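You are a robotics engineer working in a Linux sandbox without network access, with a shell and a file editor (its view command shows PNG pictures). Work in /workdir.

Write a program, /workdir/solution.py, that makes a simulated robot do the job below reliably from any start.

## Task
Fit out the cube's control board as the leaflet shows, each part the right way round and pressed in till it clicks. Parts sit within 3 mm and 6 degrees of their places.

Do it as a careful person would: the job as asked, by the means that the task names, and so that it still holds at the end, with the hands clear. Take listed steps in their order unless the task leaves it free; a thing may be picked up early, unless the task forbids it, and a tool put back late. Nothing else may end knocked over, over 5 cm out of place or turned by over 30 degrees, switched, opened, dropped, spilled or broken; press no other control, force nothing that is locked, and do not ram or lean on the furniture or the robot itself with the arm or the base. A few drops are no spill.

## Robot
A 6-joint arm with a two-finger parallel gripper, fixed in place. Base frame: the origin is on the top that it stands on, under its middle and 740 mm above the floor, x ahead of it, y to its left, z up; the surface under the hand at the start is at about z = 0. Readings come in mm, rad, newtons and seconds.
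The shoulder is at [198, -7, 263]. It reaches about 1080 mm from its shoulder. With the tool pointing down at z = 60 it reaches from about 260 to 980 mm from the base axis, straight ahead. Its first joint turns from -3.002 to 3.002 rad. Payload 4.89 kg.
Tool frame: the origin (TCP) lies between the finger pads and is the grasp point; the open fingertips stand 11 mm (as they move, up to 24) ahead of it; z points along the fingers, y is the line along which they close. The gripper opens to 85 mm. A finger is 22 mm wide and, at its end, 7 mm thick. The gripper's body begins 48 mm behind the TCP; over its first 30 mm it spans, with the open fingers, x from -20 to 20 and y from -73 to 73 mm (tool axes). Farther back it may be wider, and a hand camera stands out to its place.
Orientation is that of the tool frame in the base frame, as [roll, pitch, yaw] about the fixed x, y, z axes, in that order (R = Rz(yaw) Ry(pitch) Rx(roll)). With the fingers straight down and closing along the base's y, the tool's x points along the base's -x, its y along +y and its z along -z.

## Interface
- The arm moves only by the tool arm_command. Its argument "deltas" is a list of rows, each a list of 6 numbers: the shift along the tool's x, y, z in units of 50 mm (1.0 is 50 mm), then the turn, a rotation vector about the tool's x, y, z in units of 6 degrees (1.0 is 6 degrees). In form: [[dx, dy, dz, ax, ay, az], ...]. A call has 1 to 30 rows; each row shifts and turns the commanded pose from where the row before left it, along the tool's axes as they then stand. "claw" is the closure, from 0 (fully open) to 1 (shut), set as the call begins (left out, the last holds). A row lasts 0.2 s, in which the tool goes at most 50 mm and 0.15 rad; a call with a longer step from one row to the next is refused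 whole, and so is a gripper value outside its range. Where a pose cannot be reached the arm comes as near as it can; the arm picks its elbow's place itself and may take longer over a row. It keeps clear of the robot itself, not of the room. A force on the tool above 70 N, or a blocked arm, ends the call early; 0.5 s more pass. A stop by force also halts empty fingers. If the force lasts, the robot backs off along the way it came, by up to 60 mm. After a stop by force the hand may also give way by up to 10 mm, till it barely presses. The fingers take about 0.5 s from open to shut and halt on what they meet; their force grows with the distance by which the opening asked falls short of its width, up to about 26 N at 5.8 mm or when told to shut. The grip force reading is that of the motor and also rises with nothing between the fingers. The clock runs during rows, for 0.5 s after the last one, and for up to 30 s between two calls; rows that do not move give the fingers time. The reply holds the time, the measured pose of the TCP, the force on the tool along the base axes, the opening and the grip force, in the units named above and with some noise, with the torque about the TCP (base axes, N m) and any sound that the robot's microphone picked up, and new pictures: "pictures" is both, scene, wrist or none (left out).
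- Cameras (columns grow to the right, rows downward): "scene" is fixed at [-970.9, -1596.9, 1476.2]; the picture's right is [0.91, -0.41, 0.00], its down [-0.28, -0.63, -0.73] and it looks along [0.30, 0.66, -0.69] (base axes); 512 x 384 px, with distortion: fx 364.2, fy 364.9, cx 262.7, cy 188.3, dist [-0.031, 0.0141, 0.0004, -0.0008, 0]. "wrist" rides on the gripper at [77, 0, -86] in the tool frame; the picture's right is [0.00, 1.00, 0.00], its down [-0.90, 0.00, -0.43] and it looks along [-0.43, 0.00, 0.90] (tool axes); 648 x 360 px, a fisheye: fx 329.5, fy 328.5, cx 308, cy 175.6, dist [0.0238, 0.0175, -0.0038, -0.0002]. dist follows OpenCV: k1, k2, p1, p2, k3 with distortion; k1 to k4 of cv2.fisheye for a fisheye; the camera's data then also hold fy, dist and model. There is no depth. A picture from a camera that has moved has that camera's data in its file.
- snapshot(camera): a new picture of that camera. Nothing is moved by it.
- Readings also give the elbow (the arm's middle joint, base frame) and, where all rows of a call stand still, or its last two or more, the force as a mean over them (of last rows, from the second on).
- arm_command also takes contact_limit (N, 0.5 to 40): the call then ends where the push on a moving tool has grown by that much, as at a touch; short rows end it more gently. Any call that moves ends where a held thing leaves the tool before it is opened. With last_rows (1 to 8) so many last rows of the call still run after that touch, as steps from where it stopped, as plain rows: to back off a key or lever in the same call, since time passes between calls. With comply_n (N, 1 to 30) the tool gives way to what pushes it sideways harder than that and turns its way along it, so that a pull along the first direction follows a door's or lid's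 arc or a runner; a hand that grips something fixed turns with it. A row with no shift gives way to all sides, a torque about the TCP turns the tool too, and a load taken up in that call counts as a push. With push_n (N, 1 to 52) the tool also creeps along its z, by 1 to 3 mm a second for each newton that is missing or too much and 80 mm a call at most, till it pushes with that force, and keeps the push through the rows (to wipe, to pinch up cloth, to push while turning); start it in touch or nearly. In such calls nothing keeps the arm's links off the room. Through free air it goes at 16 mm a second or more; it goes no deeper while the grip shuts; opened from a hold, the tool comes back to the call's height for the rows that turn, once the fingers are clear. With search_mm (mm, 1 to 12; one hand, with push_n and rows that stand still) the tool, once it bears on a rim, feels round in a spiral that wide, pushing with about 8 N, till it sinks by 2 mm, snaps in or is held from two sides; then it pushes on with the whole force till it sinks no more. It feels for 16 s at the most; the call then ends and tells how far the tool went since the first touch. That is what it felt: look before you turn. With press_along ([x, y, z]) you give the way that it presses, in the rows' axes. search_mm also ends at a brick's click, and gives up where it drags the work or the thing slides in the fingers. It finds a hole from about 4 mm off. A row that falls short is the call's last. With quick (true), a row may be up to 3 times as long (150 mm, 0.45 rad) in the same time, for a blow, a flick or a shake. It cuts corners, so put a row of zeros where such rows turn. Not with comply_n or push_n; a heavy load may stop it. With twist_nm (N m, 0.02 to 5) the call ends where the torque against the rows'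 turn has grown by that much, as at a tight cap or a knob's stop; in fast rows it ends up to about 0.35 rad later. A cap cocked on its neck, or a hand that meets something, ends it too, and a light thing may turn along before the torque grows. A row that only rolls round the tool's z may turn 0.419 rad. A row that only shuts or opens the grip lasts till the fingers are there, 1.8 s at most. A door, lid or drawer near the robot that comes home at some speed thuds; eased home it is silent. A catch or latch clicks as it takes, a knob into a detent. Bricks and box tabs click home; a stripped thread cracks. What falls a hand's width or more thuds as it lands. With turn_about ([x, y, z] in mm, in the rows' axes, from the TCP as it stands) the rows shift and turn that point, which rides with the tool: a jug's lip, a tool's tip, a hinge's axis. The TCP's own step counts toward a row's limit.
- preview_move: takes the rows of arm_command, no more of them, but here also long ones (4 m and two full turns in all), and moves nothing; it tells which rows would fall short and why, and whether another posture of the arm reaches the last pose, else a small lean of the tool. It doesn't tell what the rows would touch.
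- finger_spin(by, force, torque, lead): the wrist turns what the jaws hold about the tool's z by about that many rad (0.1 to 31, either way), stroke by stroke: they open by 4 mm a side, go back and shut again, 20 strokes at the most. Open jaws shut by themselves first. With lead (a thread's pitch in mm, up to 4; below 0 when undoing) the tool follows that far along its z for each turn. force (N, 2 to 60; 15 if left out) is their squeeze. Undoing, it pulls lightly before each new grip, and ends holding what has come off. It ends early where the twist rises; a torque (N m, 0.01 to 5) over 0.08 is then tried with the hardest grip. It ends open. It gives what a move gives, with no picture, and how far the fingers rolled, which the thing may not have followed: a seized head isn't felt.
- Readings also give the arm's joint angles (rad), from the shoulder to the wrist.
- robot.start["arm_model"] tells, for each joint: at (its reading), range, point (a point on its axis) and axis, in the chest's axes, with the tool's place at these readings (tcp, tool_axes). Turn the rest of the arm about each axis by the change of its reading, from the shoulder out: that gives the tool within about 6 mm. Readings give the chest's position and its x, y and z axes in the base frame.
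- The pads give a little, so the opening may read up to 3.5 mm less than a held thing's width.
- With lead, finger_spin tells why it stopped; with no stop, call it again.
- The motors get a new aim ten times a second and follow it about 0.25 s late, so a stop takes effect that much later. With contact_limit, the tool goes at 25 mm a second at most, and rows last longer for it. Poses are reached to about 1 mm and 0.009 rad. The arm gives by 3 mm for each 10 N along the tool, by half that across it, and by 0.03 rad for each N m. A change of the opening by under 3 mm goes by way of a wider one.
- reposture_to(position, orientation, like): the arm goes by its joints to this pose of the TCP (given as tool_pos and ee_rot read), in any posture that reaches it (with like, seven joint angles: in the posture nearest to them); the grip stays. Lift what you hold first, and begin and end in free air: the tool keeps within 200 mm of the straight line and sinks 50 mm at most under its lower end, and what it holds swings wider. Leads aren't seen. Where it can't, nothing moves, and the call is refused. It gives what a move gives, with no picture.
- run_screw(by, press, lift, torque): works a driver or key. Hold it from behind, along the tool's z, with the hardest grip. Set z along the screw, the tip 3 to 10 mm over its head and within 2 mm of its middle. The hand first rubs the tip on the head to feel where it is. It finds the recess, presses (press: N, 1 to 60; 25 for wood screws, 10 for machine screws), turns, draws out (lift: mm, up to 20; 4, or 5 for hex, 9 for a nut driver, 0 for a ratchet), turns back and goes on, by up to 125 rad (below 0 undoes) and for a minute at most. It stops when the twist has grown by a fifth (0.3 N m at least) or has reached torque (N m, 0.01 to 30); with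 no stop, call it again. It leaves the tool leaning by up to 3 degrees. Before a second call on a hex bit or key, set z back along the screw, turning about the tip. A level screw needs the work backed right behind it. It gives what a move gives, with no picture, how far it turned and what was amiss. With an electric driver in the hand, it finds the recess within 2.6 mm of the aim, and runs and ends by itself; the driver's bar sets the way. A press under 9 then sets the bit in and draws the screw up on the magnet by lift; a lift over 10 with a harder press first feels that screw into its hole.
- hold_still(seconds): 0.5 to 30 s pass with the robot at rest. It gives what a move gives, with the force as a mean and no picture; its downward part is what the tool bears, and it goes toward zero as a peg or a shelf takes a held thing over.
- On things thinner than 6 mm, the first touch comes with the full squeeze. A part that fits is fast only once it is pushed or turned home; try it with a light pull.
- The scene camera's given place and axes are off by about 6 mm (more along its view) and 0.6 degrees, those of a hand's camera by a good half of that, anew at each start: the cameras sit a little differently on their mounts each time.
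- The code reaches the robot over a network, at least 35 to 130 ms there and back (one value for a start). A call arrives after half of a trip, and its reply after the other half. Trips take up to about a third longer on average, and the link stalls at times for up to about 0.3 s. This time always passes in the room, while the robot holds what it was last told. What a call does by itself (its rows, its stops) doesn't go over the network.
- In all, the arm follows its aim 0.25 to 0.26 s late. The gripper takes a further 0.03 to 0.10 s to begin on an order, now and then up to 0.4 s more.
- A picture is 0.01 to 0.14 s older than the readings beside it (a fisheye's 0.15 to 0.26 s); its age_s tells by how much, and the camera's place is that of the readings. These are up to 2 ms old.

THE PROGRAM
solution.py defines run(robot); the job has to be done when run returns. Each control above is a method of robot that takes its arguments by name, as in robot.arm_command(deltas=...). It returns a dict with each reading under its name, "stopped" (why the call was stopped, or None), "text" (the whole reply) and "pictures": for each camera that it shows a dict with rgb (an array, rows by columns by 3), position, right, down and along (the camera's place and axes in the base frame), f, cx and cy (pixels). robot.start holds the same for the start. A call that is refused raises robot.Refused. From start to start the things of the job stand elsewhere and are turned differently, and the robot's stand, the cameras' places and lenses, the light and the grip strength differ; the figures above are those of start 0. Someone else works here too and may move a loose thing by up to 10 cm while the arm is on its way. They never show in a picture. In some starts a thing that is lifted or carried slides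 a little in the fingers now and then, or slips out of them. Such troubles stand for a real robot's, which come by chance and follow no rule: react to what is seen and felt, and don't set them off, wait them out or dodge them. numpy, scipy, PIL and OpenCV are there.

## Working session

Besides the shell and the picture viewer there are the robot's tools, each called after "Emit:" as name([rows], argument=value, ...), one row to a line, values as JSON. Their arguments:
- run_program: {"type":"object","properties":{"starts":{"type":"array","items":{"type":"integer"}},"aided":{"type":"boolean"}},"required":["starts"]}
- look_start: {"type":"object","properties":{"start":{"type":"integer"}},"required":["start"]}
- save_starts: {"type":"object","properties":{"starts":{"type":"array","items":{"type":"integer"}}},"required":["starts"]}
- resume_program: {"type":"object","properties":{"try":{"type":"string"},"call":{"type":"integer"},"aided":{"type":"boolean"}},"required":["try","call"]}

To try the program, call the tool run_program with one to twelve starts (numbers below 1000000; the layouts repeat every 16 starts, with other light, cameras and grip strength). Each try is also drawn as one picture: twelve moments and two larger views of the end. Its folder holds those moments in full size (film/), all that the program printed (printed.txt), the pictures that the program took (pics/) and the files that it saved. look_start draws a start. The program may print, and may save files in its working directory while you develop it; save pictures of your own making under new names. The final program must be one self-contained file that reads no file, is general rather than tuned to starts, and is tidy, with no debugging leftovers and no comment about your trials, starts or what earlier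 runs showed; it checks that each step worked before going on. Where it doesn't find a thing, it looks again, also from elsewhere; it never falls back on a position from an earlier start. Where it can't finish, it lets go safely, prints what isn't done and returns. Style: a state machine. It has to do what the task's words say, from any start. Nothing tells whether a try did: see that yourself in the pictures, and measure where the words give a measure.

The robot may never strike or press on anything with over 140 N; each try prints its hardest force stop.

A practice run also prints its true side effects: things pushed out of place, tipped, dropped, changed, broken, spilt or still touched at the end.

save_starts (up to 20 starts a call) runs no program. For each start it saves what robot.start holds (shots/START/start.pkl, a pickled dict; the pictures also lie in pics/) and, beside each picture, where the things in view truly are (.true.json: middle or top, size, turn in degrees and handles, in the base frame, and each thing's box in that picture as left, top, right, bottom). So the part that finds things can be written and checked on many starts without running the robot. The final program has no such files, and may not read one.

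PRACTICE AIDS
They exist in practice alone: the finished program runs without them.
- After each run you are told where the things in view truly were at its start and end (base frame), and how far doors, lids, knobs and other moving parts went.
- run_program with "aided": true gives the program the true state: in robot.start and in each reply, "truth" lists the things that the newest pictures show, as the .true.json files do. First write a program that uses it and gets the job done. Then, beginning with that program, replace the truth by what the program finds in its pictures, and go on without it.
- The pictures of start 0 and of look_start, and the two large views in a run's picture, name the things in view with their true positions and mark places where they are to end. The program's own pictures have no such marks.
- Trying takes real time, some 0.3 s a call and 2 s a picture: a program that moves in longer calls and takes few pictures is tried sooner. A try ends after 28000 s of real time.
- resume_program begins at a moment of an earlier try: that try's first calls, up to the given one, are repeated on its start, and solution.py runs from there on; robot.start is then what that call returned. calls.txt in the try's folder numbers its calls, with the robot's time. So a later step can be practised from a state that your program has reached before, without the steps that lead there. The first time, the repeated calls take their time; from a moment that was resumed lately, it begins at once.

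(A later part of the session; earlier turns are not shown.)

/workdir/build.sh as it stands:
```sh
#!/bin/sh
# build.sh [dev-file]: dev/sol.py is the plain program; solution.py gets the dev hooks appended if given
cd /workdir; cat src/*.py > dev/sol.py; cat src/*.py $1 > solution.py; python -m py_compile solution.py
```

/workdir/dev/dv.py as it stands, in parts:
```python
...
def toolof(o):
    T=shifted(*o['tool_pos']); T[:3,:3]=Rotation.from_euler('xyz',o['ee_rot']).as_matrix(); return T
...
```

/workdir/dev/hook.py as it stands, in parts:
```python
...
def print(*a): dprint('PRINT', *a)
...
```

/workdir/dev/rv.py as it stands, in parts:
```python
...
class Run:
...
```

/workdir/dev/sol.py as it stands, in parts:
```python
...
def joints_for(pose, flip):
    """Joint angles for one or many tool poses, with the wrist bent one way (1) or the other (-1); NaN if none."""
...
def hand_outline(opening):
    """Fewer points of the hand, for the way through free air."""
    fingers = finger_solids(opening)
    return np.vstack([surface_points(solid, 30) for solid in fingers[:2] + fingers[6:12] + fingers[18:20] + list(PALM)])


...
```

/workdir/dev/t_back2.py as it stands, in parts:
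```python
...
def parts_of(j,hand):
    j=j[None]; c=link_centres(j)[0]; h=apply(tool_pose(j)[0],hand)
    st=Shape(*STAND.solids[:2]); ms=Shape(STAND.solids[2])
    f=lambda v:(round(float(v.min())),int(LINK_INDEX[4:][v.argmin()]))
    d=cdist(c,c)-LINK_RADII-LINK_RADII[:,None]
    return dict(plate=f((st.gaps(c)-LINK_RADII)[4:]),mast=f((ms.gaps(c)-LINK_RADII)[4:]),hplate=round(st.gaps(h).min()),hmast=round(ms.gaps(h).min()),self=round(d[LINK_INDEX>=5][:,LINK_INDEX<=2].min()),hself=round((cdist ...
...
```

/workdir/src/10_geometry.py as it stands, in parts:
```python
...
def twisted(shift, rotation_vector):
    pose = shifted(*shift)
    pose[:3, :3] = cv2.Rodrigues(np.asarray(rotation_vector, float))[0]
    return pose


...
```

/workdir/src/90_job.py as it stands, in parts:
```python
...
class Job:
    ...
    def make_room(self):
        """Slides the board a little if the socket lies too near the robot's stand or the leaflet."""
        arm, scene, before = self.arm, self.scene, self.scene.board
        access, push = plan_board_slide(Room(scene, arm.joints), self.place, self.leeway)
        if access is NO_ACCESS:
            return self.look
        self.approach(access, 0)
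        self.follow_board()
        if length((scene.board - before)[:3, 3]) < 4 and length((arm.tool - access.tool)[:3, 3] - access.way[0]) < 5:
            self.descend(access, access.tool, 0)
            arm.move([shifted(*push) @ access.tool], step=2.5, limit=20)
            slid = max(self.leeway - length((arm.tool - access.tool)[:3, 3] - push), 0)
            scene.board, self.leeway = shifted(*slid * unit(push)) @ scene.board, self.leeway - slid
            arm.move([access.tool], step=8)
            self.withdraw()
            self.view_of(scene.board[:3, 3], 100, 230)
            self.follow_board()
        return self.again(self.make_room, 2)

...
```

```bash
cd /workdir && sed -i 's/plan_board_slide(Room(scene, arm.joints), self.place/plan_board_slide(Room(scene, arm.joints, tight=self.tight), self.place/' src/90_job.py && sed -i 's/^STRESS = \[\]; STRESS_BOARDS = .*; DROPPED/STRESS = []; STRESS_BOARDS = []; DROPPED/' dev/hook.py && ./build.sh dev/hook.py
```

```text
(no output)
```

Emit:
run_program(starts=[3,1027,1011,1059], aided=true)

```text
start 3: the program ran to its end; ended at 453 s after 119 calls; force stops 0; side effects: none; picture: runs/044_start3/film.png
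truly, at the start (base frame, mm): control board middle [270.0, -250.0, 19.0], turned 180.0 degrees; black processor module middle [563.0, -466.0, 7.0], turned 168.0 degrees; green regulator module middle [553.0, -273.0, 11.0], turned 45.0 degrees; purple gyro module middle [216.0, -94.0, 7.0], turned 91.0 degrees; blue radio module middle [667.0, -137.0, 7.0], turned 61.0 degrees; white display module middle [685.0, -348.0, 8.0], turned 139.0 degrees; red driver module middle [518.0, -390.0, 13.0], turned -122.0 degrees; red driver module middle [364.0, -72.0, 13.0], turned -111.0 degrees; red driver module middle [508.0, -143.0, 13.0], turned -172.0 degrees; yellow fuse middle [248.0, -45.0, 2.0], turned -24.0 degrees; yellow fuse middle [307.0, -88.0, 2.0], turned -154.0 degrees; green terminal block middle [328.0, -373.0, 12.0], turned -104.0 degrees; green terminal block middle [176.0, -29.0, 7.0], turned -141.0 degrees; green terminal block middle [21.0, -259.0, 22.0], turned 114.0 degrees; orange terminal block middle [58.0, -388.0, 7.0], turned 19.0 degrees; teal relay middle [201.0, -376.0, 13.0], turned 107.0 degrees
truly, at the end (base frame, mm): control board middle [271.0, -250.0, 19.0], turned -180.0 degrees; black processor module middle [199.0, -236.0, 25.0], turned -180.0 degrees; green regulator module middle [249.0, -262.0, 28.0], turned -180.0 degrees; purple gyro module middle [249.0, -196.0, 23.0], turned -180.0 degrees; blue radio module middle [667.0, -137.0, 7.0], turned 61.0 degrees; white display module middle [685.0, -348.0, 8.0], turned 139.0 degrees; red driver module middle [518.0, -390.0, 13.0], turned -122.0 degrees; red driver module middle [364.0, -72.0, 13.0], turned -111.0 degrees; red driver module middle [508.0, -143.0, 13.0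], turned -172.0 degrees; yellow fuse middle [248.0, -45.0, 2.0], turned -24.0 degrees; yellow fuse middle [307.0, -88.0, 2.0], turned -154.0 degrees; green terminal block middle [21.0, -259.0, 22.0], turned 114.0 degrees; orange terminal block middle [58.0, -388.0, 7.0], turned 19.0 degrees; grey knob middle [-119.0, -288.0, 8.0], turned 154.0 degrees; grey knob middle [-91.0, -358.0, 8.0], turned 35.0 degrees; connector holder middle [3.0, -215.0, 9.0], turned 180.0 degrees
open [3, 4, 5, 6, 7, 8, 9, 10, 11, 12, 13, 14, 15, 16, 17, 18] real 659 calls 120 t 452.8 cpu 219

start 1027: the program ran to its end; ended at 993 s after 191 calls; force stops 0; side effects: ctl fuse0 is still touched; picture: runs/044_start1027/film.png
truly, at the start (base frame, mm): control board middle [270.0, -250.0, 19.0], turned 180.0 degrees; black processor module middle [563.0, -466.0, 7.0], turned 168.0 degrees; green regulator module middle [553.0, -273.0, 11.0], turned 45.0 degrees; purple gyro module middle [216.0, -94.0, 7.0], turned 91.0 degrees; blue radio module middle [667.0, -137.0, 7.0], turned 61.0 degrees; white display module middle [685.0, -348.0, 8.0], turned 139.0 degrees; red driver module middle [518.0, -390.0, 13.0], turned -122.0 degrees; red driver module middle [364.0, -72.0, 13.0], turned -111.0 degrees; red driver module middle [508.0, -143.0, 13.0], turned -172.0 degrees; yellow fuse middle [248.0, -45.0, 2.0], turned -24.0 degrees; yellow fuse middle [307.0, -88.0, 2.0], turned -154.0 degrees; green terminal block middle [328.0, -373.0, 12.0], turned -104.0 degrees; green terminal block middle [176.0, -29.0, 7.0], turned -141.0 degrees; orange terminal block middle [58.0, -388.0, 7.0], turned 19.0 degrees; teal relay middle [201.0, -376.0, 13.0],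 turned 107.0 degrees; leaflet middle [253.0, -509.0, 133.0], turned -179.0 degrees
truly, at the end (base frame, mm): control board middle [322.0, -251.0, 19.0], turned -179.0 degrees; green regulator module middle [300.0, -263.0, 28.0], turned -180.0 degrees; purple gyro module middle [299.0, -198.0, 23.0], turned -180.0 degrees; white display module middle [203.0, -205.0, 24.0], turned -179.0 degrees; red driver module middle [398.0, -243.0, 29.0], turned -180.0 degrees; red driver module middle [444.0, -242.0, 29.0], turned -179.0 degrees; red driver module middle [352.0, -243.0, 29.0], turned -180.0 degrees; yellow fuse middle [249.0, -45.0, 2.0], turned -24.0 degrees; yellow fuse middle [445.0, -286.0, 27.0], turned 2.0 degrees; green terminal block middle [176.0, -29.0, 7.0], turned -141.0 degrees; green terminal block middle [21.0, -259.0, 22.0], turned 114.0 degrees; teal relay middle [201.0, -376.0, 13.0], turned 107.0 degrees; grey knob middle [-91.0, -358.0, 8.0], turned 35.0 degrees; connector holder middle [3.0, -215.0, 9.0], turned 180.0 degrees
                                            ^^^^^^^^^^^^^^^^^^^^^^^^^^^^^^^
KeyboardInterrupt: time

open [9, 10, 11, 12, 13, 14, 15, 16, 17, 18] real 2119 calls 192 t 992.6 cpu 1300

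start 1011: the program ran to its end; ended at 402 s after 117 calls; force stops 0; side effects: none; picture: runs/044_start1011/film.png
truly, at the start (base frame, mm): control board middle [270.0, -250.0, 19.0], turned 180.0 degrees; black processor module middle [563.0, -466.0, 7.0], turned 168.0 degrees; green regulator module middle [553.0, -273.0, 11.0], turned 45.0 degrees; purple gyro module middle [216.0, -94.0, 7.0], turned 91.0 degrees; blue radio module middle [667.0, -137.0, 7.0], turned 61.0 degrees; white display module middle [685.0, -348.0, 8.0], turned 139.0 degrees; red driver module middle [518.0, -390.0, 13.0], turned -122.0 degrees; red driver module middle [364.0, -72.0, 13.0], turned -111.0 degrees; red driver module middle [508.0, -143.0, 13.0], turned -172.0 degrees; yellow fuse middle [248.0, -45.0, 2.0], turned -24.0 degrees; yellow fuse middle [307.0, -88.0, 2.0], turned -154.0 degrees; green terminal block middle [328.0, -373.0, 12.0], turned -104.0 degrees; green terminal block middle [176.0, -29.0, 7.0], turned -141.0 degrees; green terminal block middle [21.0, -259.0, 22.0], turned 114.0 degrees; orange terminal block middle [58.0, -388.0, 7.0], turned 19.0 degrees; teal relay middle [201.0, -376.0, 13.0], turned 107.0 degrees
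truly, at the end (base frame, mm): control board middle [273.0, -250.0, 19.0], turned -180.0 degrees; black processor module middle [201.0, -237.0, 24.0], turned -180.0 degrees; green regulator module middle [251.0, -262.0, 28.0], turned -180.0 degrees; purple gyro module middle [251.0, -196.0, 23.0], turned -180.0 degrees; blue radio module middle [667.0, -137.0, 7.0], turned 61.0 degrees; white display module middle [685.0, -348.0, 8.0], turned 139.0 degrees; red driver module middle [518.0, -390.0, 13.0], turned -122.0 degrees; red driver module middle [364.0, -72.0, 13.0], turned -111.0 degrees; red driver module middle [508.0, -143.0, 13.0], turned -172.0 degrees; yellow fuse middle [248.0, -45.0, 2.0], turned -24.0 degrees; yellow fuse middle [307.0, -88.0, 2.0], turned -154.0 degrees; green terminal block middle [328.0, -373.0, 12.0], turned -104.0 degrees; green terminal block middle [21.0, -259.0, 22.0], turned 114.0 degrees; orange terminal block middle [58.0, -388.0, 7.0], turned 19.0 degrees; grey knob middle [-119.0, -288.0, 8.0], turned 154.0 degrees; grey knob middle [-92.0, -358.0, 8.0], turned 35.0 degrees
open [3, 4, 5, 6, 7, 8, 9, 10, 11, 12, 13, 14, 15, 16, 17, 18] real 583 calls 118 t 401.5 cpu 186

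start 1059: the program ran to its end; ended at 378 s after 102 calls; force stops 0; side effects: none; picture: runs/044_start1059/film.png
truly, at the start (base frame, mm): control board middle [270.0, -250.0, 19.0], turned 180.0 degrees; black processor module middle [563.0, -466.0, 7.0], turned 168.0 degrees; green regulator module middle [553.0, -273.0, 11.0], turned 45.0 degrees; purple gyro module middle [216.0, -94.0, 7.0], turned 91.0 degrees; blue radio module middle [667.0, -137.0, 7.0], turned 61.0 degrees; white display module middle [685.0, -348.0, 8.0], turned 139.0 degrees; red driver module middle [518.0, -390.0, 13.0], turned -122.0 degrees; red driver module middle [364.0, -72.0, 13.0], turned -111.0 degrees; red driver module middle [508.0, -143.0, 13.0], turned -172.0 degrees; yellow fuse middle [248.0, -45.0, 2.0], turned -24.0 degrees; yellow fuse middle [307.0, -88.0, 2.0], turned -154.0 degrees; green terminal block middle [328.0, -373.0, 12.0], turned -104.0 degrees; green terminal block middle [176.0, -29.0, 7.0], turned -141.0 degrees; green terminal block middle [21.0, -259.0, 22.0], turned 114.0 degrees; orange terminal block middle [58.0, -388.0, 7.0], turned 19.0 degrees; teal relay middle [201.0, -376.0, 13.0], turned 107.0 degrees
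truly, at the end (base frame, mm): control board middle [270.0, -250.0, 19.0], turned -180.0 degrees; black processor module middle [198.0, -236.0, 24.0], turned -180.0 degrees; green regulator module middle [248.0, -262.0, 28.0], turned -180.0 degrees; purple gyro module middle [248.0, -196.0, 23.0], turned -180.0 degrees; blue radio module middle [667.0, -137.0, 7.0], turned 61.0 degrees; white display module middle [685.0, -348.0, 8.0], turned 139.0 degrees; red driver module middle [518.0, -390.0, 13.0], turned -122.0 degrees; red driver module middle [364.0, -72.0, 13.0], turned -111.0 degrees; red driver module middle [508.0, -143.0, 13.0], turned -172.0 degrees; yellow fuse middle [248.0, -45.0, 2.0], turned -24.0 degrees; yellow fuse middle [307.0, -88.0, 2.0], turned -154.0 degrees; green terminal block middle [21.0, -259.0, 22.0], turned 114.0 degrees; orange terminal block middle [58.0, -388.0, 7.0], turned 19.0 degrees; grey knob middle [-119.0, -288.0, 8.0], turned 154.0 degrees; grey knob middle [-91.0, -358.0, 8.0], turned 35.0 degrees; connector holder middle [3.0, -215.0, 9.0], turned 180.0 degrees
open [3, 4, 5, 6, 7, 8, 9, 10, 11, 12, 13, 14, 15, 16, 17, 18] real 566 calls 103 t 378.2 cpu 187
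```

```bash
cd /workdir/runs && for s in 3 1027; do echo "#### $s"; awk '/make_room \(3/{f=1} f' 044_start$s/dev.txt | head -42 | cut -c1-190; done; for s in 3 1011 1059 1027; do echo $s; grep SETBACK 044_start$s/dev.txt | cut -c1-110| sort | uniq -c; done
```

```text
#### 3
== make_room (3, 'display') call 74 cpu 76
    75 306.2 28  [536.9, -167.6, 462.0] [1.1, -0.4, 0.4] w 0.2    
    76 312.5 28  [175.1, -223.6, 211.3] [0.3, -0.8, -0.2] w 0.2    
    77 315.4 12  [102.0, -251.3, 81.6] [-0.09, -0.43, -0.39] w 0.2 PIC   
   track_board [-0.6, -0.6, 0.0, 0.0, 0.0, -0.1]
    78 318.4 11 L6 [101.0, -251.5, 29.9] [-0.2, -0.4, -0.1] w 0.2    
    79 320.5 18 L20 [112.6, -252.3, 32.1] [-1.0, -1.0, 4.3] w 0.2  stopped in row 8:  
    80 321.5 2  [101.0, -249.9, 27.6] [-0.3, 0.2, -0.5] w 0.2    
    81 322.9 4  [103.0, -252.2, 82.7] [-0.1, 0.5, 0.7] w 0.2    
    82 326.4 14  [247.5, -224.8, 111.0] [0.29, -0.3, -0.24] w 85.3 PIC   
   track_board None
    83 328.8 6  [236.0, -214.7, 138.7] [0.0, -0.03, 0.14] w 85.3 PIC   
   track_board [0.7, 0.3, 0.0, 0.0, 0.0, 0.2]
== make_room (3, 'display') call 83 cpu 79
    84 334.6 15  [115.6, -252.2, 91.0] [0.5, -0.6, -0.3] w 0.0 PIC   ["row 13 (row 13: the arm would meet the robot's body; short by 14.0 mm and 0.052 rad)"]
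SETBACK make_room the arm fell short of a pose
PRINT make_room: the arm fell short of a pose
== recover (3, 'display') call 84 cpu 80
== choose (3, 'display') call 84 cpu 80
== make_room (3, 'display') call 84 cpu 80
    85 336.9 4  [101.5, -251.3, 81.8] [-0.15, 0.02, -0.27] w 0.0 PIC   
   track_board [-0.2, 0.1, 0.0, 0.0, 0.0, -0.3]
    86 339.8 11 L6 [101.5, -250.7, 30.0] [0.8, -0.6, -0.3] w 0.0    
    87 342.1 15 L20 [113.8, -251.6, 32.5] [0.1, 0.3, 8.1] w 0.0  stopped in row 8:  
    88 343.1 2  [102.3, -249.5, 27.4] [0.2, -0.3, -0.4] w 0.0    
    89 344.5 4  [101.4, -251.2, 81.5] [0.2, 0.1, 0.7] w 0.0    
    90 348.1 14  [249.1, -224.9, 113.3] [0.41, 0.32, 0.26] w 85.4 PIC   
   track_board None
    91 350.2 5  [236.8, -215.6, 138.9] [0.02, 0.21, -0.08] w 85.4 PIC   
   track_board [0.3, -0.4, 0.0, 0.0, 0.0, 0.1]
== make_room (3, 'display') call 91 cpu 84
    92 355.7 14  [117.8, -251.5, 88.8] [0.2, 0.0, -0.2] w 0.0 PIC   ["row 11 (row 11: the arm would meet the robot's body; short by 5.0 mm and 0.017 rad)"]
SETBACK make_room the arm fell short of a pose
PRINT make_room: the arm fell short of a pose
== recover (3, 'display') call 92 cpu 85
== choose (3, 'display') call 92 cpu 85
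== make_room (3, 'display') call 92 cpu 85
    93 358.1 4  [102.9, -250.5, 81.8] [0.0, -0.12, -0.12] w 0.0 PIC   
   track_board [-0.3, -0.4, 0.0, 0.0, 0.0, -0.2]
    94 361.1 11 L6 [101.7, -250.3, 29.3] [-0.1, 0.0, -0.2] w 0.0    
    95 363.3 12 L20 [114.2, -250.8, 32.8] [-1.6, 0.3, 4.0] w 0.0  stopped in row 8:  
    96 364.3 2  [102.8, -249.7, 27.5] [-0.3, -0.3, 0.6] w 0.0    
#### 1027
== make_room (3, 'display') call 62 cpu 49
== look (3, 'display') call 62 cpu 49
    63 262.8 19  [686.0, -301.1, 107.1] [0.45, 0.03, 0.27] w 85.0 PIC   
   locate_part ([685.0, -348.5, 7.5], 139.2, 'tilt', 0, 'q', 0.73, 1)
== make_plan (3, 'display') call 63 cpu 50
plan direct 4.3 flip -1 lean 10.0 10.0 w 37.9 h 6.5 open 51.9 44.9 way 3 3
== pick (3, 'display') call 63 cpu 50
    64 268.2 19  [682.5, -346.3, 81.7] [0.34, -0.3, 0.11] w 52.4 PIC   
   locate_part ([685.2, -348.0, 7.5], 139.2, 'tilt', 0, 'q', 0.73, 2)
    65 272.3 10 L6 [681.9, -347.0, 35.4] [-0.6, 0.7, 0.0] w 52.4    
    66 273.9 5 L3 [683.4, -344.6, 31.1] [0.1, -0.4, 0.8] w 52.4    
    67 275.1 2  [683.3, -344.7, 31.1] [0.13, -0.28, 0.17] w 38.0    
== lift (3, 'display') call 67 cpu 52
    68 276.6 4  [682.5, -346.8, 81.9] [0.0, 0.2, 0.8] w 38.0    
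== carry (3, 'display') call 68 cpu 52
    69 283.3 28  [351.1, -36.6, 80.2] [0.2, -0.4, 0.8] w 38.0    
    70 288.5 23  [200.4, -205.3, 82.3] [-0.48, -0.34, 0.14] w 38.0 PIC   
   slide_in_hand 0
   track_board [-0.0, 0.2, 0.0, 0.0, 0.0, -0.0]
== insert (3, 'display') call 70 cpu 52
    71 290.4 5 L6 [198.9, -204.9, 60.5] [0.0, 0.7, -0.4] w 38.0    
    72 294.4 17 L12 [198.3, -204.6, 47.7] [-0.3, 0.4, 8.9] w 38.0   snap 
    73 296.3 9 L16 [198.2, -204.6, 47.4] [-0.9, -0.3, 1.7] w 38.0  stopped in row 6:  
== release (3, 'display') call 73 cpu 52
    74 297.6 2  [199.2, -204.2, 47.2] [-0.14, -0.22, 0.08] w 44.7    
    75 298.8 3  [200.0, -205.7, 82.4] [0.7, -0.3, 0.6] w 44.7    
PRINT The display is in.
== choose (3, 'display') call 75 cpu 52
== make_room (4, 'radio') call 75 cpu 52
== look (4, 'radio') call 75 cpu 52
    76 305.2 28  [536.5, -148.6, 75.1] [0.0, -0.1, 0.1] w 85.1    
    77 308.3 12  [660.0, -129.3, 73.3] [0.24, -0.15, 0.38] w 85.1 PIC   
   locate_part ([666.9, -136.4, 7.2], 60.5, 'tilt', 0, 'q', 0.75, 1)
== make_plan (4, 'radio') call 77 cpu 54
plan direct 1.8 flip -1 lean 10.0 10.0 w 39.8 h 2.5 open 53.8 46.8 way 3 3
== pick (4, 'radio') call 77 cpu 54
    78 315.7 28  [664.1, -137.0, 77.8] [0.7, 0.6, 0.6] w 54.1    
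    79 317.9 8  [665.2, -139.1, 78.2] [-0.13, 0.08, 0.0] w 54.1 PIC   
   locate_part ([666.8, -136.6, 7.2], 60.6, 'tilt', 0, 'q', 0.7, 2)
    80 322.0 10 L6 [666.4, -138.7, 31.0] [-0.6, -0.1, -0.8] w 54.1    
    81 323.5 4 L3 [664.7, -139.0, 27.1] [0.3, -0.3, 1.6] w 54.1    
    82 324.7 2  [664.7, -139.0, 26.9] [0.05, 0.06, 0.08] w 40.0    
3
      1 SETBACK inspect there is no free way
    240 SETBACK look there is no free way
      3 SETBACK make_room the arm fell short of a pose
      7 SETBACK make_room there is no free way
      1 SETBACK press the processor does not click home
1011
      1 SETBACK inspect there is no free way
    242 SETBACK look there is no free way
      3 SETBACK make_room the arm fell short of a pose
      1 SETBACK make_room the hand met something on its way down
      4 SETBACK make_room there is no free way
1059
      1 SETBACK inspect there is no free way
    240 SETBACK look there is no free way
      3 SETBACK make_room the arm fell short of a pose
      7 SETBACK make_room there is no free way
1027
      1 SETBACK nudge the fuse cannot be reached where it lies
      7 SETBACK nudge there is no free way
      1 SETBACK release the fuse does not stand in its socket
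```

```bash
cd /workdir/dev && cat > t_back8.py <<'E'
from t_back2 import *
from rv import Run
for n in ('044_start3','044_start1011','044_start1059'):
    R=Run(n)
    for i,o in enumerate(R.L):
        k=[v for kk,v in o.items() if kk.startswith('out of reach')]
        if k:
            j=np.delete(o['joint angles'],2); print(n[9:],i,k[0][:60],j,o['grip_width'],parts_of(j,hand_outline(round(o['grip_width']))))
R=Run('044_start3'); print(R.L[79]['text'][:900])
T=toolof(R.L[83])
for r in R.L[84]['args']['deltas']:
    T=T@twisted(np.array(r[:3])*50,np.radians(np.array(r[3:])*6)); j=joints_for(T,1); print(T[:3,3],j,parts_of(j,hand_outline(0)))
E
python t_back8.py | cut -c1-260 | sed "s/'//g"
```

```text
3 84 row 13 (row 13: the arm would meet the robots body; short b [-1.78  0.11  2.48  2.13  1.68 -0.74] 0.0 {plate: (91, 1), mast: (32, 5), hplate: 18, hmast: 119, self: 108, hself: 77, table: (143, 7)}
3 92 row 11 (row 11: the arm would meet the robots body; short b [-1.77  0.11  2.49  2.15  1.68 -0.74] 0.0 {plate: (91, 1), mast: (31, 5), hplate: 17, hmast: 120, self: 104, hself: 77, table: (141, 7)}
3 100 row 11 (row 11: the arm would meet the robots body; short b [-1.77  0.1   2.49  2.15  1.68 -0.74] 0.0 {plate: (91, 1), mast: (31, 5), hplate: 16, hmast: 121, self: 102, hself: 78, table: (142, 7)}
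1011 69 row 11 (row 11: the arm would meet the robots body; short b [-1.78  0.12  2.49  2.16  1.68 -0.74] 0.1 {plate: (91, 1), mast: (30, 5), hplate: 17, hmast: 119, self: 104, hself: 77, table: (139, 7)}
1011 76 row 12 (row 12: the arm would meet the robots body; short b [-1.78  0.13  2.49  2.16  1.68 -0.74] 0.1 {plate: (91, 1), mast: (30, 5), hplate: 16, hmast: 119, self: 104, hself: 78, table: (135, 7)}
1011 84 row 12 (row 12: the arm would meet the robots body; short b [-1.78  0.12  2.48  2.15  1.68 -0.74] 0.0 {plate: (91, 1), mast: (31, 5), hplate: 17, hmast: 120, self: 106, hself: 77, table: (139, 7)}
1059 67 row 11 (row 11: the arm would meet the robots body; short b [-1.77  0.12  2.49  2.15  1.68 -0.74] 0.0 {plate: (91, 1), mast: (31, 5), hplate: 17, hmast: 121, self: 104, hself: 78, table: (140, 7)}
1059 75 row 11 (row 11: the arm would meet the robots body; short b [-1.77  0.12  2.49  2.15  1.68 -0.73] 0.1 {plate: (91, 1), mast: (31, 5), hplate: 17, hmast: 121, self: 104, hself: 77, table: (140, 7)}
1059 83 row 13 (row 13: the arm would meet the robots body; short b [-1.78  0.11  2.49  2.15  1.68 -0.75] 0.2 {plate: (91, 1), mast: (30, 5), hplate: 18, hmast: 119, self: 105, hself: 77, table: (143, 7)}
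t: 320.5
tool_pos: [112.6, -252.3, 32.1]
ee_rot: [2.873, -0.455, 2.157]
ft_force: [-1.0, -1.0, 4.3]
torque: [-0.02, 0.0, 0.0]
grip_width: 0.2
grasp_force: 20.2
joint angles: [-1.785, 0.344, 0.0, 2.48, 2.311, 1.689, -0.707]
elbow: [34.7, -141.0, 663.9]
joints allow a turn about the tools z of: [3.665, -2.269]
chest position: [0.0, 0.1, 262.9]
chest axes: [[1.0, 0.0, 0.0], [0.0, 1.0, 0.0], [0.0, 0.0, 1.0]]
stopped in row 8: the force on the tool changed by as much as was asked; the commanded pose now lies on the rows line, as far along as the tool got
[ 236.  -214.7  148.7] [-1.39 -0.33  2.68  2.35  1.57 -0.7 ] {plate: (91, 1), mast: (81, 5), hplate: 77, hmast: 207, self: 43, hself: 85, table: (166, 1)}
[ 236.  -214.7  158.7] [-1.39 -0.36  2.66  2.3   1.57 -0.7 ] {plate: (91, 1), mast: (81, 5), hplate: 81, hmast: 207, self: 49, hself: 85, table: (166, 1)}
[ 224.58 -221.79  152.29] [-1.43 -0.31  2.64  2.28  1.58 -0.7 ] {plate: (91, 1), mast: (76, 5), hplate: 68, hmast: 199, self: 55, hself: 88, table: (166, 1)}
[ 212.87 -228.17  145.75] [-1.47 -0.27  2.62  2.26  1.59 -0.7 ] {plate: (91, 1), mast: (70, 5), hplate: 55, hmast: 190, self: 61, hself: 87, table: (166, 1)}
[ 200.9  -233.81  139.09] [-1.51 -0.22  2.6   2.25  1.61 -0.71] {plate: (91, 1), mast: (65, 5), hplate: 43, hmast: 182, self: 66, hself: 86, table: (166, 1)}
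[ 188.73 -238.7   132.32] [-1.55 -0.17  2.59  2.23  1.62 -0.71] {plate: (91, 1), mast: (59, 5), hplate: 33, hmast: 173, self: 72, hself: 84, table: (166, 1)}
[ 176.39 -242.82  125.43] [-1.59 -0.12  2.57  2.22  1.63 -0.72] {plate: (91, 1), mast: (54, 5), hplate: 25, hmast: 164, self: 78, hself: 83, table: (166, 1)}
[ 163.96 -246.15  118.44] [-1.63 -0.07  2.55  2.2   1.64 -0.72] {plate: (91, 1), mast: (48, 5), hplate: 19, hmast: 155, self: 84, hself: 82, table: (166, 1)}
[ 151.46 -248.69  111.33] [-1.67 -0.03  2.53  2.18  1.65 -0.73] {plate: (91, 1), mast: (43, 5), hplate: 16, hmast: 146, self: 89, hself: 80, table: (166, 1)}
[ 138.96 -250.43  104.13] [-1.71  0.02  2.52  2.17  1.66 -0.73] {plate: (91, 1), mast: (38, 5), hplate: 17, hmast: 137, self: 95, hself: 79, table: (161, 7)}
[ 126.51 -251.37   96.82] [-1.75  0.07  2.5   2.15  1.67 -0.74] {plate: (91, 1), mast: (34, 5), hplate: 17, hmast: 127, self: 101, hself: 78, table: (151, 7)}
[ 114.17 -251.51   89.42] [-1.78  0.12  2.48  2.14  1.69 -0.74] {plate: (91, 1), mast: (30, 5), hplate: 17, hmast: 118, self: 106, hself: 77, table: (141, 7)}
[ 101.98 -250.86   81.94] [-1.82  0.17  2.46  2.12  1.7  -0.74] {plate: (91, 1), mast: (27, 5), hplate: 15, hmast: 108, self: 112, hself: 75, table: (130, 7)}
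[ 101.98 -250.86   81.94] [-1.82  0.17  2.46  2.12  1.7  -0.74] {plate: (91, 1), mast: (27, 5), hplate: 15, hmast: 108, self: 112, hself: 75, table: (130, 7)}
[ 101.98 -250.86   81.94] [-1.82  0.17  2.46  2.12  1.7  -0.74] {plate: (91, 1), mast: (27, 5), hplate: 15, hmast: 108, self: 112, hself: 75, table: (130, 7)}
```

```bash
cd /workdir; wc -l src/*.py; cat build.sh; ls dev | head -100
```

```text
   138 src/10_geometry.py
   118 src/20_things.py
    44 src/25_colours.py
   132 src/30_body.py
   210 src/40_camera.py
   572 src/50_finding.py
   207 src/60_room.py
   279 src/70_grasps.py
    74 src/80_arm.py
   528 src/90_job.py
  2302 total
#!/bin/sh
# build.sh [dev-file]: dev/sol.py is the plain program; solution.py gets the dev hooks appended if given
cd /workdir; cat src/*.py > dev/sol.py; cat src/*.py $1 > solution.py; python -m py_compile solution.py
a.txt
b.txt
ba0.py
cal0.npy
cal1.npz
cal1.py
cam0.py
cols.pkl
cols.py
cols2.py
crop.py
d.seeds
dims1.py
dims2.py
dims3.py
dv.py
e1.py
e2.py
e3.py
e4.py
e5.py
e6.py
e7.py
ed.py
ev.sh
fing.py
fitcol.py
found0.pkl
found1.pkl
found10.pkl
found11.pkl
found12.pkl
found13.pkl
found14.pkl
found15.pkl
found2.pkl
found3.pkl
found4.pkl
found5.pkl
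found6.pkl
found7.pkl
found8.pkl
found9.pkl
held.py
hook.py
ins.py
layouts.py
lib0.py
loc.sh
m.seeds
mont.py
o0.txt
o1.py
o1.txt
plan.sh
resume.py
rv.py
showlog.py
sol.py
src_ctx7
src_ctx9
st.sh
sum.sh
t_a.py
t_b.py
t_back.py
t_back2.py
t_back3.py
t_back4.py
t_back5.py
t_back6.py
t_back7.py
t_back8.py
t_cal.py
t_cal2.py
t_cast.py
t_close.py
t_col.py
t_col2.py
t_col3.py
t_crop.py
t_dbg.py
t_final.py
t_first.py
t_flip.py
t_fuse.py
t_held.py
t_held2.py
t_hold.py
t_leaf.py
t_loc.py
t_loc2.py
t_lost.py
t_map.py
t_mast.py
t_mast2.py
t_moved.py
t_nud.py
t_nudge.py
t_odd.py
```

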